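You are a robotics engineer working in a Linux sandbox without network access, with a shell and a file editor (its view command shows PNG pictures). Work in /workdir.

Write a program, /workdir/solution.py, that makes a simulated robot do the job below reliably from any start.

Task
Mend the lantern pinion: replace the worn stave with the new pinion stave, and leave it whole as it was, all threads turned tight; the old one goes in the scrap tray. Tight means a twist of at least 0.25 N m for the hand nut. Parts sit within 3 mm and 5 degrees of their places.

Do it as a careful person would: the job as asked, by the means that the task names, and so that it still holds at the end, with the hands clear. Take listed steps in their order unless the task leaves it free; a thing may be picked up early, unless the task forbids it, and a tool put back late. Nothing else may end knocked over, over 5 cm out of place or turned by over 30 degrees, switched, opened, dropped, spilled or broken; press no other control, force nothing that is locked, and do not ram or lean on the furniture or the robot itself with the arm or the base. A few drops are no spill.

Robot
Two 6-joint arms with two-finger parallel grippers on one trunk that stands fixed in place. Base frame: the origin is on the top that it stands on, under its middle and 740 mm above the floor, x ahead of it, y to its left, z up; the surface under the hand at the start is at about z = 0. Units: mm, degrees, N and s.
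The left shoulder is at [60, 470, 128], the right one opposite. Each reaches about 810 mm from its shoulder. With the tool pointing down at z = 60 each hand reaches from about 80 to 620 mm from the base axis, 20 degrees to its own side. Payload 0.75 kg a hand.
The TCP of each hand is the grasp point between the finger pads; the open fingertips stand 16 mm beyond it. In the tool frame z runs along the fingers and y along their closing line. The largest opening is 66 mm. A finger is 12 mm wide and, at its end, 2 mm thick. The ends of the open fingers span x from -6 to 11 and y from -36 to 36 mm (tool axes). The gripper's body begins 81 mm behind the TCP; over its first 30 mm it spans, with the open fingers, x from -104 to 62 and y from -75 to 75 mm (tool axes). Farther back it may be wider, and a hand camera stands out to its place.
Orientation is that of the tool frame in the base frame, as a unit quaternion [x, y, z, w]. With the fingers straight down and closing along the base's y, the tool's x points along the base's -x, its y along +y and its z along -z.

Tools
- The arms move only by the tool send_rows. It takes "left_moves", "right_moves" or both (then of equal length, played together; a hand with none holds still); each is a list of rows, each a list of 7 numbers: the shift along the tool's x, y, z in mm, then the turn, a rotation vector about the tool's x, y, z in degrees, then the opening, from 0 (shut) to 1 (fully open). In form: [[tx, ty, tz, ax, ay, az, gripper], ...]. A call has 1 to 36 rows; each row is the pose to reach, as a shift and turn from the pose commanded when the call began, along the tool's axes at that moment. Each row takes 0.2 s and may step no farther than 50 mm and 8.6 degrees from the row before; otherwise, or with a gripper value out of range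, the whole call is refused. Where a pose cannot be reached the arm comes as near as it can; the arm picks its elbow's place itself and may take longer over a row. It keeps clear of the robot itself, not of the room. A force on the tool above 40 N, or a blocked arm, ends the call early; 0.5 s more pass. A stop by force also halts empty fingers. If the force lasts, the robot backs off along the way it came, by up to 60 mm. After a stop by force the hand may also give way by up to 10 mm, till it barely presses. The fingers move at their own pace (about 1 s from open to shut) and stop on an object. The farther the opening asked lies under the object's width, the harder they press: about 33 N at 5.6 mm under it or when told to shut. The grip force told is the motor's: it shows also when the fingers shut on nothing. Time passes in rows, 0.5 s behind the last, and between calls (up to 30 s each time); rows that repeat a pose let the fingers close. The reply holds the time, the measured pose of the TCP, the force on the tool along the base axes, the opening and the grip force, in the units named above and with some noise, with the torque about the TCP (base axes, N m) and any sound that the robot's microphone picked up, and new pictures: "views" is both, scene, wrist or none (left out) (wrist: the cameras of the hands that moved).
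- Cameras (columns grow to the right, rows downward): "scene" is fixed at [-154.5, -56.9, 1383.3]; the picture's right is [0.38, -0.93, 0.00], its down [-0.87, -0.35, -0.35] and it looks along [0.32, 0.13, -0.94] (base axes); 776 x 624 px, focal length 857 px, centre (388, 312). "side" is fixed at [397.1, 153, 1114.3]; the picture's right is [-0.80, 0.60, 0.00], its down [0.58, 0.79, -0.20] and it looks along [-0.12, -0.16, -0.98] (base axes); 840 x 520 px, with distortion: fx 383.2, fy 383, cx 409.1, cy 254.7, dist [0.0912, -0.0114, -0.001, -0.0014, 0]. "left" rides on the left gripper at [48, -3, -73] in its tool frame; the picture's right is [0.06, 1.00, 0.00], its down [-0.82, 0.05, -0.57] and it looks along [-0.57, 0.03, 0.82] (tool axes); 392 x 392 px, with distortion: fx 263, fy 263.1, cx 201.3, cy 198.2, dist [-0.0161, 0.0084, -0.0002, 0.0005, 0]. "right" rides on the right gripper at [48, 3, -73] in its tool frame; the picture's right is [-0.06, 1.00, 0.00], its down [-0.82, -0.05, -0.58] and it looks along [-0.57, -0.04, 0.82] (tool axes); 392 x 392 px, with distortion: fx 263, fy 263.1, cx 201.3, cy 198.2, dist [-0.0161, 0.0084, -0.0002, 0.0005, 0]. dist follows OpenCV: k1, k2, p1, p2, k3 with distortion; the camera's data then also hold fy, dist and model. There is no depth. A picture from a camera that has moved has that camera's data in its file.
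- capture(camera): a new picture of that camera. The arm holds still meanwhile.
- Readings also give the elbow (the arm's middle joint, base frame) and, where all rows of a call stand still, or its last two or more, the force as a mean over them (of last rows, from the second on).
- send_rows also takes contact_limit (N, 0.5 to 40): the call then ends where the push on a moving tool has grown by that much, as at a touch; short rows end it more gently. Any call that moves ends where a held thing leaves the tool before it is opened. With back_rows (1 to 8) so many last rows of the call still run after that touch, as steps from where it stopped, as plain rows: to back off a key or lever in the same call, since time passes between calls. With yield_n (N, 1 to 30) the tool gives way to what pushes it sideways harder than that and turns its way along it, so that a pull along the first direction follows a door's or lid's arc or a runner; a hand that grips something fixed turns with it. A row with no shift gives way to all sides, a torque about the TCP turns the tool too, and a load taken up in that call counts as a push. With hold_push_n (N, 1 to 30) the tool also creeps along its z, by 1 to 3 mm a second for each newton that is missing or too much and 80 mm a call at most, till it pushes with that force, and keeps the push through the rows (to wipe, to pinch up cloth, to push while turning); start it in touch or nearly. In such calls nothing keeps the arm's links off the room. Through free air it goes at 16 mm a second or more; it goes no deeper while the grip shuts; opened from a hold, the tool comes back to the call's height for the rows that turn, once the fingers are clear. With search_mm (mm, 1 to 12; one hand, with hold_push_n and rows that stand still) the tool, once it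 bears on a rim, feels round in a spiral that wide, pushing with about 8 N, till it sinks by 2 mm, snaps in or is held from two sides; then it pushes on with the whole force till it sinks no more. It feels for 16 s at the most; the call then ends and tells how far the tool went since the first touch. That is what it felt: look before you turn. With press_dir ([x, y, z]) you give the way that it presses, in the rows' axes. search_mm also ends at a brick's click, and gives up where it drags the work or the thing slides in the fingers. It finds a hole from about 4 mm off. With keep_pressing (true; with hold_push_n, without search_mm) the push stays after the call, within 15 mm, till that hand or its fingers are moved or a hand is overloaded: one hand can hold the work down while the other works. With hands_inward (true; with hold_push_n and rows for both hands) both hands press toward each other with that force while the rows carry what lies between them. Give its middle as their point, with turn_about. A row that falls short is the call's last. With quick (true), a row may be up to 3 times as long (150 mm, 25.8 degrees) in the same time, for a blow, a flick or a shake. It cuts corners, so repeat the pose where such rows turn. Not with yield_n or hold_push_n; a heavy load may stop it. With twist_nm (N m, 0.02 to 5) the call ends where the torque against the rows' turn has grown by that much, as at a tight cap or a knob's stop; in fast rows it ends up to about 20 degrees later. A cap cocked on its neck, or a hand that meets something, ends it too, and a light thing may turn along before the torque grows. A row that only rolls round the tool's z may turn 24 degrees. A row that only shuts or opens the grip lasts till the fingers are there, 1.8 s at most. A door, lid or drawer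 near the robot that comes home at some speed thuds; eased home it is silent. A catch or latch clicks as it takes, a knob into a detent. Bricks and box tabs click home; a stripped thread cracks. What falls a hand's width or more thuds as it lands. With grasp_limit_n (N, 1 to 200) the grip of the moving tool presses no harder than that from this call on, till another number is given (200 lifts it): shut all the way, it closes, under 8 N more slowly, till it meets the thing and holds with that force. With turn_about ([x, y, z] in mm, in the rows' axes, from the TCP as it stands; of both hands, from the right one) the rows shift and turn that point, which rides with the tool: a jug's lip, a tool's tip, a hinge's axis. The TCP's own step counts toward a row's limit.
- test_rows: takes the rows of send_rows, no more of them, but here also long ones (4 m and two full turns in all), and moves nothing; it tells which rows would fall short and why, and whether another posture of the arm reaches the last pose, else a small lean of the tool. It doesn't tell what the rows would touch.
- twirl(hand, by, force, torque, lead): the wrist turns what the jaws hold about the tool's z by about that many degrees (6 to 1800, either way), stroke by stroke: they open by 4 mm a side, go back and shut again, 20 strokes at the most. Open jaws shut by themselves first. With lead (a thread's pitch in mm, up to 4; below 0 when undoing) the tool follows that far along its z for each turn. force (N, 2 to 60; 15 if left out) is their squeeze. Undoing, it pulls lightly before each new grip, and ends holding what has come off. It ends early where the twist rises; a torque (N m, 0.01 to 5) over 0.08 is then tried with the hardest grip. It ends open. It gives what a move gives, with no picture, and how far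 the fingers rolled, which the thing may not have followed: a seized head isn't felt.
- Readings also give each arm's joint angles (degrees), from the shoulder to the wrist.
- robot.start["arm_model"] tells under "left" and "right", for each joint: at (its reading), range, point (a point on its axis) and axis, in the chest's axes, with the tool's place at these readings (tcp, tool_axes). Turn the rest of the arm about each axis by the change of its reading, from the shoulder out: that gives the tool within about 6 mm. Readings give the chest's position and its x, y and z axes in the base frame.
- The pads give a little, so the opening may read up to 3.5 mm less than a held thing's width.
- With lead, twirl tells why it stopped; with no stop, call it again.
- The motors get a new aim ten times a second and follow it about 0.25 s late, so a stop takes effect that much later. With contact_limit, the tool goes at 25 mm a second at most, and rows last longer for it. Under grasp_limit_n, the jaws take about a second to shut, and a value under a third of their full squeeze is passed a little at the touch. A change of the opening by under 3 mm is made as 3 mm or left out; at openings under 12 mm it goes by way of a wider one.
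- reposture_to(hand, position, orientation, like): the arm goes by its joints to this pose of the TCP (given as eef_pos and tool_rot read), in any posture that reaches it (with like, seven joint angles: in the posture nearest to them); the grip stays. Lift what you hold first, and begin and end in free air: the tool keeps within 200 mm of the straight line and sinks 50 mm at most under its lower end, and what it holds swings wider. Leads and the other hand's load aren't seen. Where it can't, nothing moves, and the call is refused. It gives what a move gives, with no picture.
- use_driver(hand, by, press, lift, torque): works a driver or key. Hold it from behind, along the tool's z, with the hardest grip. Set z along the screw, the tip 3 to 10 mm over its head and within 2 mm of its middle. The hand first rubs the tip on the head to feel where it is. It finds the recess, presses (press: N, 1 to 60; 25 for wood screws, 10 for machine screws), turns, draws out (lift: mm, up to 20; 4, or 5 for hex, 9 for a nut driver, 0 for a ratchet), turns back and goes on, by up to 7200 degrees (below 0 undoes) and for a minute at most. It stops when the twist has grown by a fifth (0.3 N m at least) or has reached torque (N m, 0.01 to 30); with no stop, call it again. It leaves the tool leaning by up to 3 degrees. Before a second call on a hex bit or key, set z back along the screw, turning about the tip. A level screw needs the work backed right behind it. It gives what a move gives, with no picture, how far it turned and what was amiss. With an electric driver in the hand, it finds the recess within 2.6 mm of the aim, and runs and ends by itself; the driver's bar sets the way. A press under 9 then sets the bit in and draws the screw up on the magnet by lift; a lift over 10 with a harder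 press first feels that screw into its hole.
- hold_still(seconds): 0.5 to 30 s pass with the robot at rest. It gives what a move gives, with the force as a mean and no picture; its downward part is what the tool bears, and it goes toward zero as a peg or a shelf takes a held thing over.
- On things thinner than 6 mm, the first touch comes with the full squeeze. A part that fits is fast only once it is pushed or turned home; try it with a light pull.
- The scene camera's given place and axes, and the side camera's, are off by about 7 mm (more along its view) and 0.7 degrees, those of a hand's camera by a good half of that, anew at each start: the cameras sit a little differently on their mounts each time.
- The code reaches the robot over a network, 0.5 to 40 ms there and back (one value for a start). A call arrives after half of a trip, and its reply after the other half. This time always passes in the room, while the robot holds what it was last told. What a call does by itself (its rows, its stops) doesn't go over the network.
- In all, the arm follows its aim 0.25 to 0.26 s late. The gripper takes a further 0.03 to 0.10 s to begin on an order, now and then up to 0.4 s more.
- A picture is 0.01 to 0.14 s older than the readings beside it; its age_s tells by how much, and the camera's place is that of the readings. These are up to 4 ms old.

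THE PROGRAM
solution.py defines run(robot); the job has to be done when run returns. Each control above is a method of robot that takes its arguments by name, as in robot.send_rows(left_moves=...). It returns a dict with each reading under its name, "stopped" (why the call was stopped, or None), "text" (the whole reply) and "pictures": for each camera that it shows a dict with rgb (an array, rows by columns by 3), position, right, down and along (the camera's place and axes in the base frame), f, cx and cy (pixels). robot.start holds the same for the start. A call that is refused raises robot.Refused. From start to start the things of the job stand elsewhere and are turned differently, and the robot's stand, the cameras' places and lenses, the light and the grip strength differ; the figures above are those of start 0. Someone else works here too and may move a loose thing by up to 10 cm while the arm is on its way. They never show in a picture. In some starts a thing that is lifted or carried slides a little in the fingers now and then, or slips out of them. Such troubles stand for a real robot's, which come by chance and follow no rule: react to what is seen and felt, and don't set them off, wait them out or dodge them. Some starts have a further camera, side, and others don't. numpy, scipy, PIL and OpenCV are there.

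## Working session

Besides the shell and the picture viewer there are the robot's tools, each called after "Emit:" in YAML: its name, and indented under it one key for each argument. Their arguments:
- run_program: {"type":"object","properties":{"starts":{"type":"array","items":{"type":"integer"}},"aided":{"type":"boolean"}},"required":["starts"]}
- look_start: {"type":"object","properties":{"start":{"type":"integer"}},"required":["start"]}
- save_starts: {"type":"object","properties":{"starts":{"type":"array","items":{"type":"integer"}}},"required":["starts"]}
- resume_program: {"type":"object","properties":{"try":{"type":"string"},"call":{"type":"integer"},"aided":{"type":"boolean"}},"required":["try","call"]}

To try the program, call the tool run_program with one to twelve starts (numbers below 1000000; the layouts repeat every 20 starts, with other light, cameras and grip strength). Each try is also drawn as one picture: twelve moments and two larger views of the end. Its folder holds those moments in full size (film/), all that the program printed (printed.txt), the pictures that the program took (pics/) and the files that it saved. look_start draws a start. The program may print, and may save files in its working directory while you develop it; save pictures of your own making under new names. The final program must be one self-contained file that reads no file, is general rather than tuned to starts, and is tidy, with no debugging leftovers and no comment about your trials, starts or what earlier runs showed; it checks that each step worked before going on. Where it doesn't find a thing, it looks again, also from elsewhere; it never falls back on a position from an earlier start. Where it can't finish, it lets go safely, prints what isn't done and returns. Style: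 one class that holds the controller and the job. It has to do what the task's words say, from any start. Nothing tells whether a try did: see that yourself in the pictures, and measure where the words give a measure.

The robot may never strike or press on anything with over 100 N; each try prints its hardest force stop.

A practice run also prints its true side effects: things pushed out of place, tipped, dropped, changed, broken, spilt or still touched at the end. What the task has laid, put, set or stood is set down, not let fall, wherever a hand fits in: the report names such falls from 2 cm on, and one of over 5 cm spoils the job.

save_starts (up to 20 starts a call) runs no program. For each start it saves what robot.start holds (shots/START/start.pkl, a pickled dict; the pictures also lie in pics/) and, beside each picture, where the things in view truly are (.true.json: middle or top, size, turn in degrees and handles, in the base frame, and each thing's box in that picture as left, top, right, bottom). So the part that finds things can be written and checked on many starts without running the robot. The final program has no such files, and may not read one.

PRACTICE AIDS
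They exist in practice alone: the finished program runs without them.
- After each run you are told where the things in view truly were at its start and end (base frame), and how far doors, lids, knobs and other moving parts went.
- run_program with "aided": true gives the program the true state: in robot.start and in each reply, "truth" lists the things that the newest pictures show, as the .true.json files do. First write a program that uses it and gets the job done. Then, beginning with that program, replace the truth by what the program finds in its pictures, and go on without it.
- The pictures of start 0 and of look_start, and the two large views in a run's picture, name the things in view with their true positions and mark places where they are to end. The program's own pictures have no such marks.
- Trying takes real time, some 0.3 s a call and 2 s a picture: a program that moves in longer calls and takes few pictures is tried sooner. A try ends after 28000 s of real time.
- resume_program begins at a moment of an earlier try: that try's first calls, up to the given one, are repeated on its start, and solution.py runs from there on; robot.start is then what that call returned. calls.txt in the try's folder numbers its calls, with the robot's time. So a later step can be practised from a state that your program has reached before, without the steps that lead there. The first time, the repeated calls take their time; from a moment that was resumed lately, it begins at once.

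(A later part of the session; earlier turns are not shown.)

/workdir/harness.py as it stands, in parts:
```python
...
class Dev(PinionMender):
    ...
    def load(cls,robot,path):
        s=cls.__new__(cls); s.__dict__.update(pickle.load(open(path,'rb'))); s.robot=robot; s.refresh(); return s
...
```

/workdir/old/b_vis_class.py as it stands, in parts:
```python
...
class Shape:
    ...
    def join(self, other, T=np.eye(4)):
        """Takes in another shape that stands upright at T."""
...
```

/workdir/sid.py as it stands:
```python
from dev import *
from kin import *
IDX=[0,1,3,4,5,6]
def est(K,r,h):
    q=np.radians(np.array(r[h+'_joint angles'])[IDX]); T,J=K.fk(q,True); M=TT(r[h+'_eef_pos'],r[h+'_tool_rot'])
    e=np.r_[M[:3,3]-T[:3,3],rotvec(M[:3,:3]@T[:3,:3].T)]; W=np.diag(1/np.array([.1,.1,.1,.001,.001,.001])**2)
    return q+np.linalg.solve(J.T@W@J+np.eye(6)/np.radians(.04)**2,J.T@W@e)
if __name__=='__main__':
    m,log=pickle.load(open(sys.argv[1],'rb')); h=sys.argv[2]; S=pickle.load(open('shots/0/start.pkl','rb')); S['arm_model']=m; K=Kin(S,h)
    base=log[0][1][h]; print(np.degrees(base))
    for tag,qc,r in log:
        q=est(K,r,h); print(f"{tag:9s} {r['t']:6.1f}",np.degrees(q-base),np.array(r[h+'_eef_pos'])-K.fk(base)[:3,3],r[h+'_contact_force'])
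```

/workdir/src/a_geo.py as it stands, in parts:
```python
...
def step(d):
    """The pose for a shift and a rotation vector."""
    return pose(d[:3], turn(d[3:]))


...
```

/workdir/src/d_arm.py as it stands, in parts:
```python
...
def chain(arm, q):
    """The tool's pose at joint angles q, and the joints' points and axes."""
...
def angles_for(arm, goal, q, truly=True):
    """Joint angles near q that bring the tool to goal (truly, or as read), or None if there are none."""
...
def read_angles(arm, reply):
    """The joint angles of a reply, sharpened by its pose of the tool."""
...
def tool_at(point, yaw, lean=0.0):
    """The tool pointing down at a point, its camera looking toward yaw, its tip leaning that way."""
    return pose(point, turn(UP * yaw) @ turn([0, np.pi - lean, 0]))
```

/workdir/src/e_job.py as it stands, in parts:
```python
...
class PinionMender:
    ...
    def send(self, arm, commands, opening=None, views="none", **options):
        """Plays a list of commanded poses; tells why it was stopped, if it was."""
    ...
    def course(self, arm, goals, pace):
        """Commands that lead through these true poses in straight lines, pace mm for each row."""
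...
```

View /workdir/view/m.png

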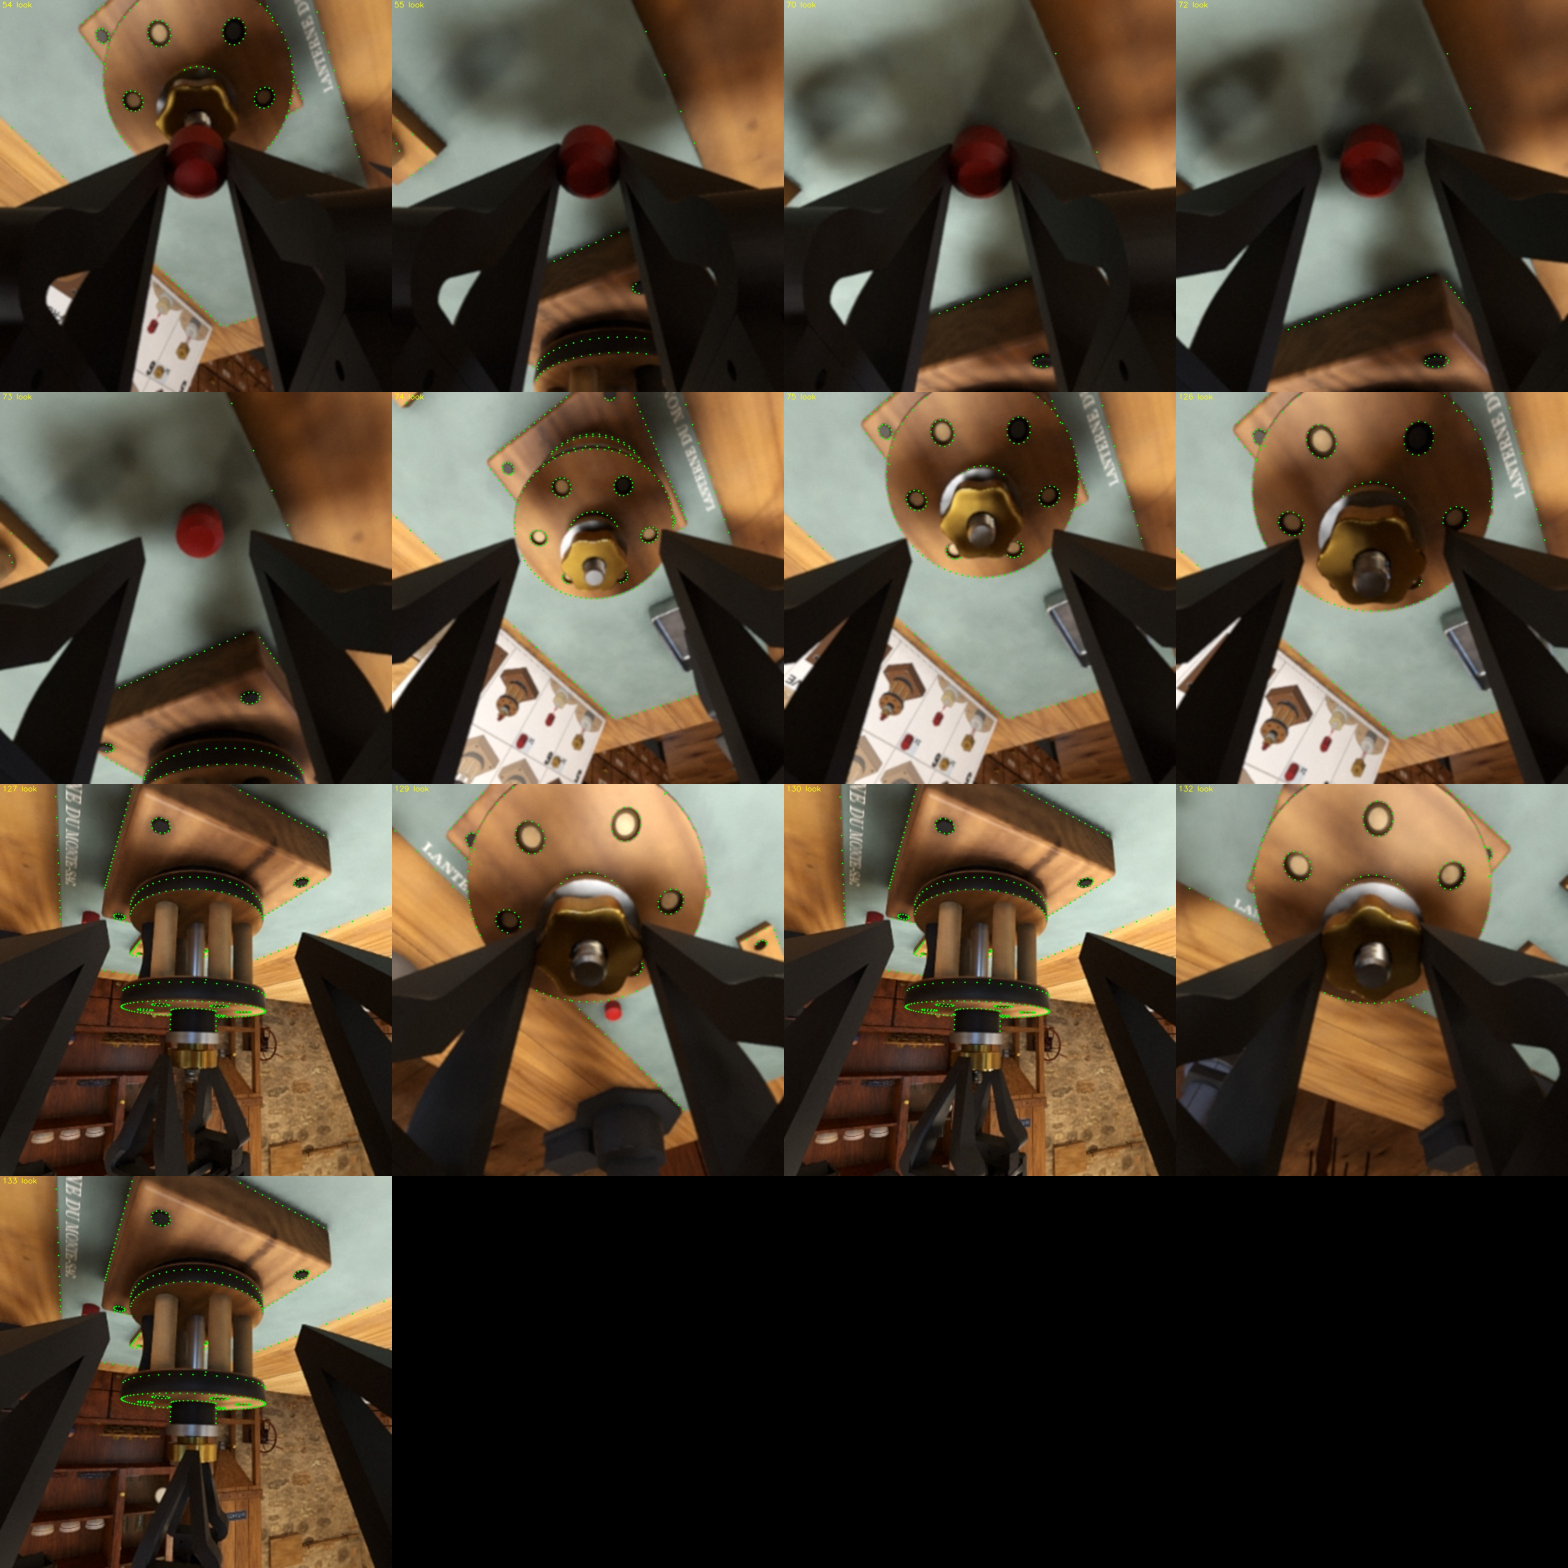

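```bash
cd /workdir; grep -v "  steer" runs/009_start0/log.txt | cut -c1-700; tail -12 runs/009_start0/calls.txt | cut -c1-300; python -c "
import pickle
s=pickle.load(open('shots/0/start.pkl','rb'))
print(s['arm_model']['right'])
import json
t=json.load(open('shots/0/pics/000_scene.true.json'))
for x in t['things']: print(x)
"
```

```text
[54 60s] look right 148 172 moved [-0.04  0.01 -0.02] strain 0.4
[55 65s] look right 45 64 moved [-0.29  0.82  0.93] strain 1.8
[69 75s] True
[70 76s] look right 16 21 moved [0. 0. 0.] strain 1.3
[72 78s] look right 32 37 moved [0. 0. 0.] strain 1.3
[73 80s] look right 71 107 moved [-0.16  0.08 -0.09] strain 0.8
[73 80s] [([208.0, -202.0, 22.0], -91.0, 0)] [ 208.41 -202.56   11.17]
[74 83s] look right 258 305 moved [-0.27  0.   -0.09] strain 1.1
[75 85s] look right 195 220 moved [-0.08  0.03 -0.03] strain 0.8
[125 122s] False
[126 122s] look right 162 178 moved [-0.03  0.05  0.12] strain 0.5
[127 123s] look left 283 378 moved [ 0.03  0.04 -0.07] strain 0.7
[127 123s] MARK nut0 call 127
[128 178s] twirl {'hand': 'right', 'by': -360, 'lead': -2.0} t: 178.1 | left_contact_force: [-0.1, 1.4, -0.6] | left_grip_width: 66.0 | left_grip_force: 0.2 | right_contact_force: [1.7, -0.4, 0.1] | right_grip_width: 39.8 | right_grip_force: 12.3 | fingers rolled: -236.0 | strokes: 6 | stopped: the arm has no room for the strokes
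[128 178s] (array([ 0.3 ,  0.33, -4.72]), array([ 0.01, -0.  , -3.05])) 39.8
[129 179s] look right 150 175 moved [ 0.76 -0.05  0.37] strain 1.6
[130 180s] look left 285 378 moved [0.02 0.05 0.01] strain 0.5
[130 180s] [([290.0, -40.0, 186.0], 146.0, 0)]
[130 180s] MARK nut1 call 130
[131 210s] twirl {'hand': 'right', 'by': -720, 'lead': -2.0} t: 209.6 | left_contact_force: [-0.1, -0.6, 0.4] | left_grip_width: 66.0 | left_grip_force: 0.0 | right_contact_force: [-3.0, -5.1, 0.6] | right_grip_width: 34.4 | right_grip_force: 14.7 | fingers rolled: -12.0 | strokes: 3 | stopped: the arm has no room for the strokes
[131 210s] (array([-0.93, -0.26, -4.68]), array([ 0.01,  0.  , -2.7 ])) 34.4
[132 212s] look right 108 143 moved [ 0.1  -0.17 -0.04] strain 1.1
[133 212s] look left 288 378 moved [0.01 0.04 0.01] strain 0.5
[133 212s] [([290.0, -40.0, 186.0], 157.0, 0)]
[133 212s] MARK nut2 call 133
122 119.2 s send_rows
123 120.0 s send_rows
124 120.8 s send_rows
125 121.5 s send_rows
126 122.2 s send_rows
127 123.0 s send_rows
128 178.1 s twirl
129 179.4 s send_rows
130 180.2 s send_rows
131 209.6 s twirl
132 211.7 s send_rows
133 212.5 s send_rows
{'at': [59.59, 17.74, 0.0, 37.38, 0.02, 125.52, 59.48], 'range': [[-175.0, 175.0], [-104.0, 70.0], [0.0, 0.0], [2.0, 178.0], [-175.0, 175.0], [-105.0, 126.0], [-175.0, 175.0]], 'point': [[60.0, -470.0, -48.0], [60.0, -470.0, 0.0], [60.0, -470.0, 0.0], [135.0, -342.3, 267.6], [218.0, -200.8, 382.0], [259.5, -130.0, 439.2], [258.9, -131.0, 334.5]], 'axis': [[0.0, 0.0, 1.0], [-0.8624, 0.5062, 0.0], [0.0, 0.0, 0.0], [-0.8624, 0.5062, 0.0], [0.4152, 0.7075, 0.5719], [-0.8625, 0.506, 0.0003], [-0.0059, -0.0095, -0.9999]], 'slides': [False, False, False, False, False, False, False], 'tcp': [258.4, -131.9, 239.5], 'tool_axes': [[-1.0, -0.0013, 0.0051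], [-0.0013, 1.0, -0.0095], [-0.0051, -0.0095, -0.9999]]}
{'name': 'pinion stave', 'centre': [300.0, -245.0, 55.0], 'size': [17.0, 17.0, 86.0], 'yaw': -90.0, 'tilt': 0, 'foot_top_z': [12.0, 98.0], 'box': [593, 388, 613, 408]}
{'name': 'pinion stave', 'centre': [290.0, -81.0, 104.0], 'size': [17.0, 17.0, 86.0], 'yaw': -90.0, 'tilt': 0, 'foot_top_z': [61.0, 147.0], 'box': [508, 345, 515, 352]}
{'name': 'pinion stave', 'centre': [326.0, -60.0, 104.0], 'size': [17.0, 17.0, 86.0], 'yaw': -90.0, 'tilt': 0, 'foot_top_z': [61.0, 147.0], 'box': [503, 320, 510, 326]}
{'name': 'pinion stave', 'centre': [326.0, -19.0, 104.0], 'size': [17.0, 17.0, 86.0], 'yaw': -90.0, 'tilt': 0, 'foot_top_z': [61.0, 147.0], 'box': [477, 310, 485, 317]}
{'name': 'pinion stave', 'centre': [290.0, 1.0, 104.0], 'size': [17.0, 17.0, 86.0], 'yaw': -90.0, 'tilt': 0, 'foot_top_z': [61.0, 147.0], 'box': [457, 326, 464, 332]}
{'name': 'pinion stave', 'centre': [255.0, -19.0, 104.0], 'size': [17.0, 17.0, 86.0], 'yaw': -90.0, 'tilt': 0, 'foot_top_z': [61.0, 147.0], 'box': [456, 351, 469, 373]}
{'name': 'top disc', 'centre': [290.0, -40.0, 151.0], 'size': [114.0, 116.0, 34.0], 'yaw': -90.0, 'tilt': 0, 'foot_top_z': [134.0, 168.0], 'box': [447, 302, 525, 378]}
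{'name': 'thick washer', 'centre': [290.0, -40.0, 172.0], 'size': [44.0, 44.0, 8.0], 'yaw': -90.0, 'tilt': 0, 'foot_top_z': [168.0, 176.0], 'box': [473, 320, 503, 348]}
{'name': 'hand nut', 'centre': [290.0, -40.0, 185.0], 'size': [40.0, 35.0, 18.0], 'yaw': -90.0, 'tilt': 0, 'foot_top_z': [176.0, 194.0], 'box': [476, 316, 503, 344]}
{'name': 'thread cap', 'centre': [290.0, -40.0, 206.0], 'size': [22.0, 22.0, 20.0], 'yaw': -90.0, 'tilt': 0, 'foot_top_z': [196.0, 216.0], 'box': [482, 317, 499, 335]}
{'name': 'worn stave', 'centre': [255.0, -60.0, 104.0], 'size': [17.0, 17.0, 86.0], 'yaw': -90.0, 'tilt': 0, 'foot_top_z': [61.0, 147.0], 'box': [480, 361, 494, 383]}
{'name': 'scrap tray', 'top': [260.0, 230.0, 16.0], 'size': [144.0, 104.0], 'yaw': -90.0}
{'name': 'pinion stand', 'centre': [290.0, -40.0, 109.0], 'size': [170.0, 150.0, 194.0], 'yaw': -90.0, 'tilt': 0, 'foot_top_z': [12.0, 206.0], 'box': [414, 301, 542, 423]}
{'name': 'pinion repair board', 'centre': [345.0, -40.0, 12.0], 'size': [940.0, 350.0, 24.0], 'yaw': -90.0, 'tilt': 0, 'foot_top_z': [0.0, 25.0], 'box': [191, 159, 776, 531]}
{'name': 'scrap tray', 'centre': [260.0, 230.0, 28.0], 'size': [150.0, 110.0, 32.0], 'yaw': -90.0, 'tilt': 0, 'foot_top_z': [12.0, 44.0], 'box': [266, 273, 372, 365]}
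```

View /workdir/start0/pics/000_scene.png

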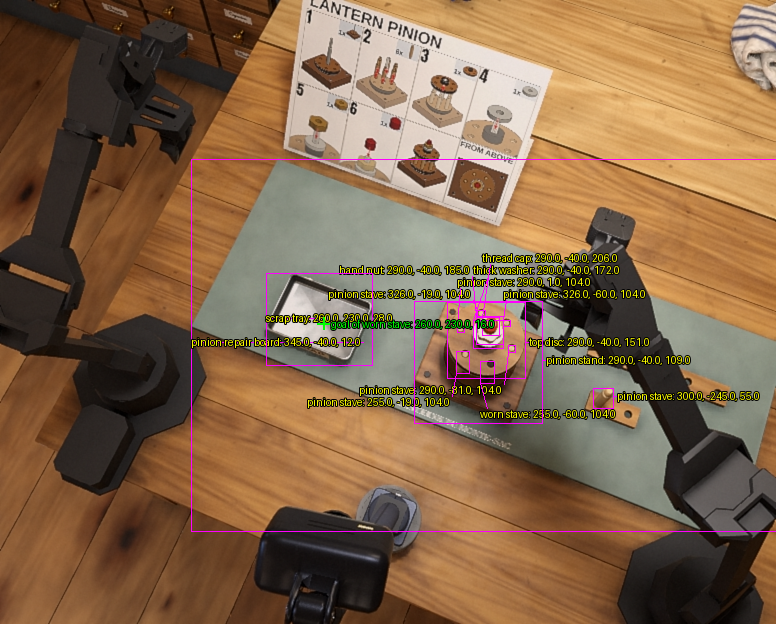

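```bash
cd /workdir; cat probe4.py | head -70; cat sid4.py | head -60; ls runs; grep "  steer" runs/009_start0/log.txt | sed -n 15,66p
```

```text
import numpy as np, pickle, os, sys, time
sys.path.insert(0,'/workdir')
from scipy.spatial.transform import Rotation as Rot
from kin import *
def run(robot):
    log=[]
    st={'r':robot.start}
    def pose(h):
        r=st['r']; return np.array(r[h+'_eef_pos']), Rot.from_quat(r[h+'_tool_rot'])
    cmd={h:list(pose(h)) for h in ('left','right')}
    def goto(h,p,R,g=1.0,step=30,views='wrist',hold=2):
        p0,R0=cmd[h]
        d=R0.inv().apply(np.array(p)-p0); w=np.degrees((R0.inv()*R).as_rotvec())
        n=int(max(1,np.ceil(np.linalg.norm(d)/step),np.ceil(np.linalg.norm(w)/8)))
        rows=[[*(d*k/n),*(w*k/n),g] for k in range(1,n+1)]
        rows+=[rows[-1]]*hold
        r=robot.send_rows(**{h+'_moves':[[float(x) for x in q] for q in rows]},views=views)
        st['r']=r; cmd[h]=[np.array(p,float),R]
        p1,R1=pose(h); print(h,np.round(p),np.round(p1-p,1),r['stopped'],r[h+'_joint angles'])
        if r['stopped']: cmd[h]=list(pose(h))
        if views!='none': log.append((h,np.array(p,float),R.as_quat(),r))
        return r
    down=Rot.from_quat([0,1,0,0])
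    def D(yaw,pitch=0,roll=0): return Rot.from_euler('z',yaw,degrees=True)*Rot.from_euler('yx',[-pitch,roll],degrees=True)*down
    c=[t for t in robot.start['truth'] if t['name']=='top disc'][0]['centre']
    C=np.array([c[0],c[1],0.])
    for h in ('right','left'):
        sg=1 if h=='right' else -1
        sh=np.array([60,-470*sg,0.]); d=C-sh; L=np.linalg.norm(d); d/=L; t=np.array([-d[1],d[0],0]); a=np.degrees(np.arctan2(d[1],d[0]))
        goto(h,sh+d*300+[0,0,300],D(a),views='none')
        m=min(L,490)
        for rr,tt,z,yaw,pi,ro in [(m-150,0,280,0,0,0),(m-100,0,280,0,0,0),(m-50,0,280,0,0,0),(m-50,0,255,0,0,0),(m-20,0,255,0,0,0),(m,0,255,0,0,0),(m-20,0,255,0,0,0),(m-50,0,255,0,0,0),
                                  (m-40,30,255,0,0,0),(m-40,0,255,0,0,0),(m-40,-30,255,0,0,0),(m-40,0,255,0,0,0),
                                  (m-20,-20,255,45,0,0),(m-10,-40,255,90,0,0),(m-20,-20,255,45,0,0),(m-20,20,255,-45,0,0),(m-10,40,255,-90,0,0),(m-20,20,255,-45,0,0),
                                  (m-40,0,255,0,10,0),(m-40,0,255,0,0,10),(m-40,0,255,0,0,-10),(L-70,0,250,0,20,0),(L-130,0,200,0,20,0),(L-150,0,150,0,25,0),(L-140,0,100,0,0,0),(L-160,0,220,0,0,0)]:
            goto(h,sh+d*rr+t*tt+[0,0,z],D(a+yaw,pi,ro))
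        goto(h,sh+d*300+[0,0,250],D(a),views='none')
        goto(h,[280,-400*sg,200],D(a/2),views='wrist')
        for g in (0.75,0.5,0.25,0.0): goto(h,[280,-400*sg,200],D(a/2),g=g,views='wrist',hold=3)
        goto(h,[280,-450*sg,300],D(0),views='none')
    pickle.dump((robot.start,log),open('log.pkl','wb'))
from sid import *
m,log=pickle.load(open(sys.argv[1],'rb')); h=sys.argv[2]; S=pickle.load(open('shots/0/start.pkl','rb')); S['arm_model']=m; K=Kin(S,h)
f=lambda v,w=6,p=2:' '.join(f'{x:{w}.{p}f}' for x in v)
for tag,qc,r in log:
    q=est(K,r,h)
    if tag in('pre','go'): q0=q; c0=qc[h]; T0=K.fk(q); print(tag,r[h+'_eef_pos'],r[h+'_tool_rot'],np.degrees(q))
    e=gap(T0,K.fk(q))
    print(f"{tag:6s}",f(np.degrees(q-q0),5),'|',f(e[:3],5,1),f(np.degrees(e[3:]),5,2),'|',f(r[h+'_contact_force'],3,0))
002_start0
003_start0
003_start1
004_start0
004_start1
004_start19
004_start22
005_start0
005_start1
006_start0
007_start0
008_start0
009_start0
[69 75s]   steer [ 0.1 -0.4  0.1] [-0.2  0.5 -0.2] [1.7 2.8 6.5]
[75 85s]   steer [  0.5   1.2 -41.7] [-0.5  0.5  0.2] [3.6 8.2 8.2]
[76 86s]   steer [  0.3   0.9 -41.4] [-0.5  0.5  0. ] [-2.1 -4.   2.6]
[77 86s]   steer [ -0.2  -0.4 -39.2] [-0.8  0.6  0. ] [2.5 5.4 8. ]
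[78 87s]   steer [ -0.5  -0.9 -34.7] [-0.4  0.5  0. ] [-3.7 -6.8 -1.7]
[79 88s]   steer [ -0.5  -0.1 -26.1] [0.3 0.2 0. ] [ 6.9 11.7  8.1]
[80 89s]   steer [ -1.    0.1 -22.3] [0.5 0.2 0. ] [ 6.9 13.2  9. ]
[81 90s]   steer [ -0.7  -0.3 -16.7] [0.7 0.1 0. ] [ 9.1 15.5  8.4]
[82 90s]   steer [-0.6 -0.8 -6.9] [ 1.  -0.2 -0. ] [12.1 21.7  8.4]
[83 91s]   steer [-0.2 -1.2 -2.3] [ 0.8 -0.3  0.1] [12.7 23.3  8.4]
[84 92s]   steer [ 1.8 -1.1 -1. ] [ 0.2 -0.5 -0. ] [12.4 23.6  7.6]
[85 92s]   steer [ 0.9  0.  -0.7] [ 0.2 -0.5  0.1] [10.8 20.8  7. ]
[86 93s]   steer [-0.1  0.7 -0.7] [ 0.2 -0.6  0.1] [11.2 19.6  7.4]
[87 94s]   steer [-0.2  0.7 -0.8] [ 0.2 -0.5  0.1] [ 7.  13.9  2.3]
[88 94s]   steer [-0.2  0.7 -1. ] [ 0.2 -0.5  0.1] [ 7.9 12.7  2.4]
[89 95s]   steer [-0.2  0.7 -1.1] [ 0.2 -0.5  0.1] [ 5.4 10.7  3.1]
[90 96s]   steer [-0.2  0.8 -1.2] [ 0.1 -0.5  0.1] [5.9 9.4 1.3]
[91 97s]   steer [-0.4  0.4 -1.4] [ 0.  -0.4  0.1] [ 1.9  3.9 -0.2]
[92 97s]   steer [-0.4  0.4 -1.5] [-0.  -0.4  0.1] [ 2.5  4.7 -0.3]
[93 98s]   steer [-0.9 -0.5 -1.7] [-0.3 -0.3  0.1] [10.3 17.   8.1]
[94 99s]   steer [-0.7 -1.2 -1.5] [-0.5 -0.2  0.1] [ 9.  16.3  7.3]
[95 100s]   steer [-0.5 -0.7  1.4] [-0.2 -0.3  0.1] [11.  19.3  8.4]
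[96 100s]   steer [-0.3 -0.6  1.8] [-0.2 -0.3  0.1] [11.6 19.6  8.2]
[97 101s]   steer [ 0.  -0.1  2.9] [-0.  -0.4  0.1] [12.7 21.8  7.6]
[98 102s]   steer [ 0.2 -0.2  2.8] [-0.  -0.4  0.1] [ 5.8  8.5 -1.7]
[99 102s]   steer [1.2 1.2 2.3] [ 0.3 -0.6  0.1] [-1.7 -3.7 -7.9]
[100 103s]   steer [ 0.9  0.8 -1.7] [ 0.  -0.4  0.1] [-3.1 -6.9 -9.7]
[101 104s]   steer [ 0.7  0.3 -3. ] [-0.1 -0.4  0.1] [-4.1 -8.7 -8.7]
[102 105s]   steer [ 0.6  0.3 -3.3] [-0.1 -0.4  0.1] [-2.8 -4.1 -4.4]
[103 105s]   steer [ 0.4  0.  -3.5] [-0.2 -0.3  0.1] [-2.6 -4.2 -2.7]
[104 106s]   steer [-0.3 -1.5 -3.7] [-0.6 -0.   0.1] [ 7.2 14.7  6.5]
[105 107s]   steer [-0.7 -1.1 -1.5] [-0.6 -0.1  0. ] [ 7.7 16.5  7.6]
[106 108s]   steer [-0.3 -0.4  1.9] [-0.3 -0.3  0. ] [ 9.9 18.1  7. ]
[107 108s]   steer [-0.3 -0.3  2. ] [-0.3 -0.3  0.1] [ 8.1 14.3  2.4]
[108 109s]   steer [-0.3 -0.2  2. ] [-0.3 -0.3  0.1] [10.2 16.5  4.6]
[109 110s]   steer [-0.2  0.   1.8] [-0.3 -0.3  0.1] [ 5.9 10.  -0.5]
[110 110s]   steer [0.  0.6 1.7] [-0.1 -0.4  0.1] [ 2.8  5.9 -1.9]
[111 111s]   steer [0.4 1.2 0.4] [ 0.  -0.5  0.1] [-3.6 -7.7 -9.5]
[112 112s]   steer [ 0.2  0.8 -1.2] [-0.1 -0.4  0.1] [-4.8 -9.  -9.6]
[113 113s]   steer [ 0.1  0.6 -1.7] [-0.2 -0.3  0.1] [ -5.2 -10.7  -9.8]
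[114 113s]   steer [ 0.2  0.6 -2. ] [-0.3 -0.3  0.1] [-6.  -8.2 -9.5]
[115 114s]   steer [ 0.1  0.4 -2.4] [-0.3 -0.3  0.1] [-2.5 -4.3 -4.7]
[116 115s]   steer [-0.1 -0.2 -2.6] [-0.5 -0.2  0.1] [4.7 5.8 4.1]
[117 116s]   steer [-0.5 -0.9 -2.3] [-0.7 -0.1  0.1] [ 5.6 10.1  5.2]
[118 116s]   steer [-0.2 -1.3 -0.5] [-0.7 -0.1  0.1] [ 8.8 14.6  7.5]
[119 117s]   steer [-0.5 -0.9  0.3] [-0.4  0.3  0.1] [ 7.  12.5  5.3]
[120 118s]   steer [-0.3 -0.8  0.4] [-0.4  0.2  0.1] [ 8.  14.6  5.5]
[121 118s]   steer [-0.2 -0.7  0.5] [-0.4  0.2  0.1] [ 7.1 13.6  4.7]
[122 119s]   steer [0.8 0.8 4. ] [ 0.2 -0.1  0.2] [ 8.9 18.8  7. ]
[123 120s]   steer [1.1 1.6 3. ] [ 0.3 -0.1  0.1] [-6.  -8.6 -9. ]
[124 121s]   steer [ 0.7  1.1 -3. ] [-0.   0.1  0.1] [ -5.9 -12.5  -9. ]
```

```bash
cd /workdir; cat > solution.py <<'E'
import sys; sys.path.insert(0,'/workdir')
from harness import *
def run(robot):
    s=Dev(robot); arm=s.arms['right']; log=[]
    def go(T,tag,rows=1):
        row=gap(cmd[0],T); row=[*map(float,row[:3]),*map(float,np.degrees(row[3:])),1.0]
        r=robot.send_rows(right_moves=[row]*rows,views='none'); cmd[0]=T
        log.append((tag,T.copy(),{k:v for k,v in r.items() if k not in('pictures','truth')}))
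    y=np.radians(35); d=np.array([np.cos(y),np.sin(y),0]); t=np.cross(UP,d); P=np.array([60,-470,0.])+490*d
    cs=s.course(arm,[tool_at(P+UP*260,y),tool_at(P+UP*215,y)],25)
    s.send(arm,cs); cmd=[arm.command]
    B=cmd[0].copy()
    def sh(v,roll=0): 
        B[:3,3]+=v; return B@step(np.r_[0,0,0,0,0,np.radians(roll)])
    go(sh(t*5),'pre')
    for k in range(24): go(sh(t*0.3),'tan')
    for k in range(24): go(sh(t*0.3,0.6*(-1)**k),'tand')
    for k in range(24): go(sh(-t*0.3,0.6*(-1)**k),'tand-')
    for k in range(24): go(sh(-UP*0.5),'down')
    for k in range(24): go(sh(-UP*0.5,0.6*(-1)**k),'downd')
    for k in range(40): go(sh(UP*1.0,0.6*(-1)**k),'upd')
    pickle.dump((arm,log),open('log.pkl','wb'))
E
cat > sid5.py <<'E'
from dev import *
arm,log=pickle.load(open(sys.argv[1],'rb')); h=arm.hand
f=lambda v,w=6,p=2:' '.join(f'{x:{w}.{p}f}' for x in v)
q0=None; L=[];TA=[]
for tag,T,r in log:
    q=read_angles(arm,r); a=angles_for(arm,T,q,False); Tq,pts,ax=chain(arm,q)
    if q0 is None: q0=q; T0=Tq
    F=np.array(r[h+'_contact_force']); M=np.array(r[h+'_moment'])
    tau=np.cross(ax,Tq[:3,3]-pts)@F/1000+ax@M
    L.append(np.degrees(q-a)); TA.append(tau)
    print(f'{tag:6s}',f(np.degrees(q-q0),5),'|',f(np.degrees(q-a),5),'|',f(tau,5),'|',f(gap(T0,Tq)[:3],5,1))
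L=np.array(L);TA=np.array(TA)
for j in range(6):
    c=np.polyfit(TA[:,j],L[:,j],1); print(j,c,np.std(L[:,j]-np.polyval(c,TA[:,j])))
E
```

```text
(no output)
```

Emit:
run_program:
  starts: [0]
  aided: true

```text
start 0: the program ran to its end; ended at 119 s after 162 calls; force stops 0; side effects: none; picture: runs/010_start0/film.png
truly, at the start (base frame, mm): pinion stave middle [300.0, -245.0, 55.0], turned -90.0 degrees; pinion stave middle [290.0, -81.0, 104.0], turned -90.0 degrees; pinion stave middle [326.0, -60.0, 104.0], turned -90.0 degrees; pinion stave middle [326.0, -19.0, 104.0], turned -90.0 degrees; pinion stave middle [290.0, 1.0, 104.0], turned -90.0 degrees; pinion stave middle [255.0, -19.0, 104.0], turned -90.0 degrees; top disc middle [290.0, -40.0, 151.0], turned -90.0 degrees; thick washer middle [290.0, -40.0, 172.0], turned -90.0 degrees; hand nut middle [290.0, -40.0, 185.0], turned -90.0 degrees; thread cap middle [290.0, -40.0, 206.0], turned -90.0 degrees; worn stave middle [255.0, -60.0, 104.0], turned -90.0 degrees; scrap tray top [260.0, 230.0, 16.0], turned -90.0 degrees; pinion stand middle [290.0, -40.0, 109.0], turned -90.0 degrees; pinion repair board middle [345.0, -40.0, 12.0], turned -90.0 degrees; scrap tray middle [260.0, 230.0, 28.0], turned -90.0 degrees
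truly, at the end (base frame, mm): pinion stave middle [300.0, -245.0, 55.0], turned -90.0 degrees; pinion stave middle [290.0, -81.0, 104.0], turned -90.0 degrees; pinion stave middle [326.0, -60.0, 104.0], turned -90.0 degrees; pinion stave middle [326.0, -19.0, 104.0], turned -90.0 degrees; pinion stave middle [290.0, 1.0, 104.0], turned -90.0 degrees; pinion stave middle [255.0, -19.0, 104.0], turned -90.0 degrees; top disc middle [290.0, -40.0, 151.0], turned -90.0 degrees; thick washer middle [290.0, -40.0, 172.0], turned -90.0 degrees; hand nut middle [290.0, -40.0, 185.0], turned -90.0 degrees; thread cap middle [290.0, -40.0, 206.0], turned -90.0 degrees; worn stave middle [255.0, -60.0, 104.0], turned -90.0 degrees; scrap tray top [260.0, 230.0, 16.0], turned -90.0 degrees; pinion repair board middle [345.0, -40.0, 12.0], turned -90.0 degrees; pinion stand middle [290.0, -40.0, 109.0], turned -90.0 degrees; scrap tray middle [260.0, 230.0, 28.0], turned -90.0 degrees
```

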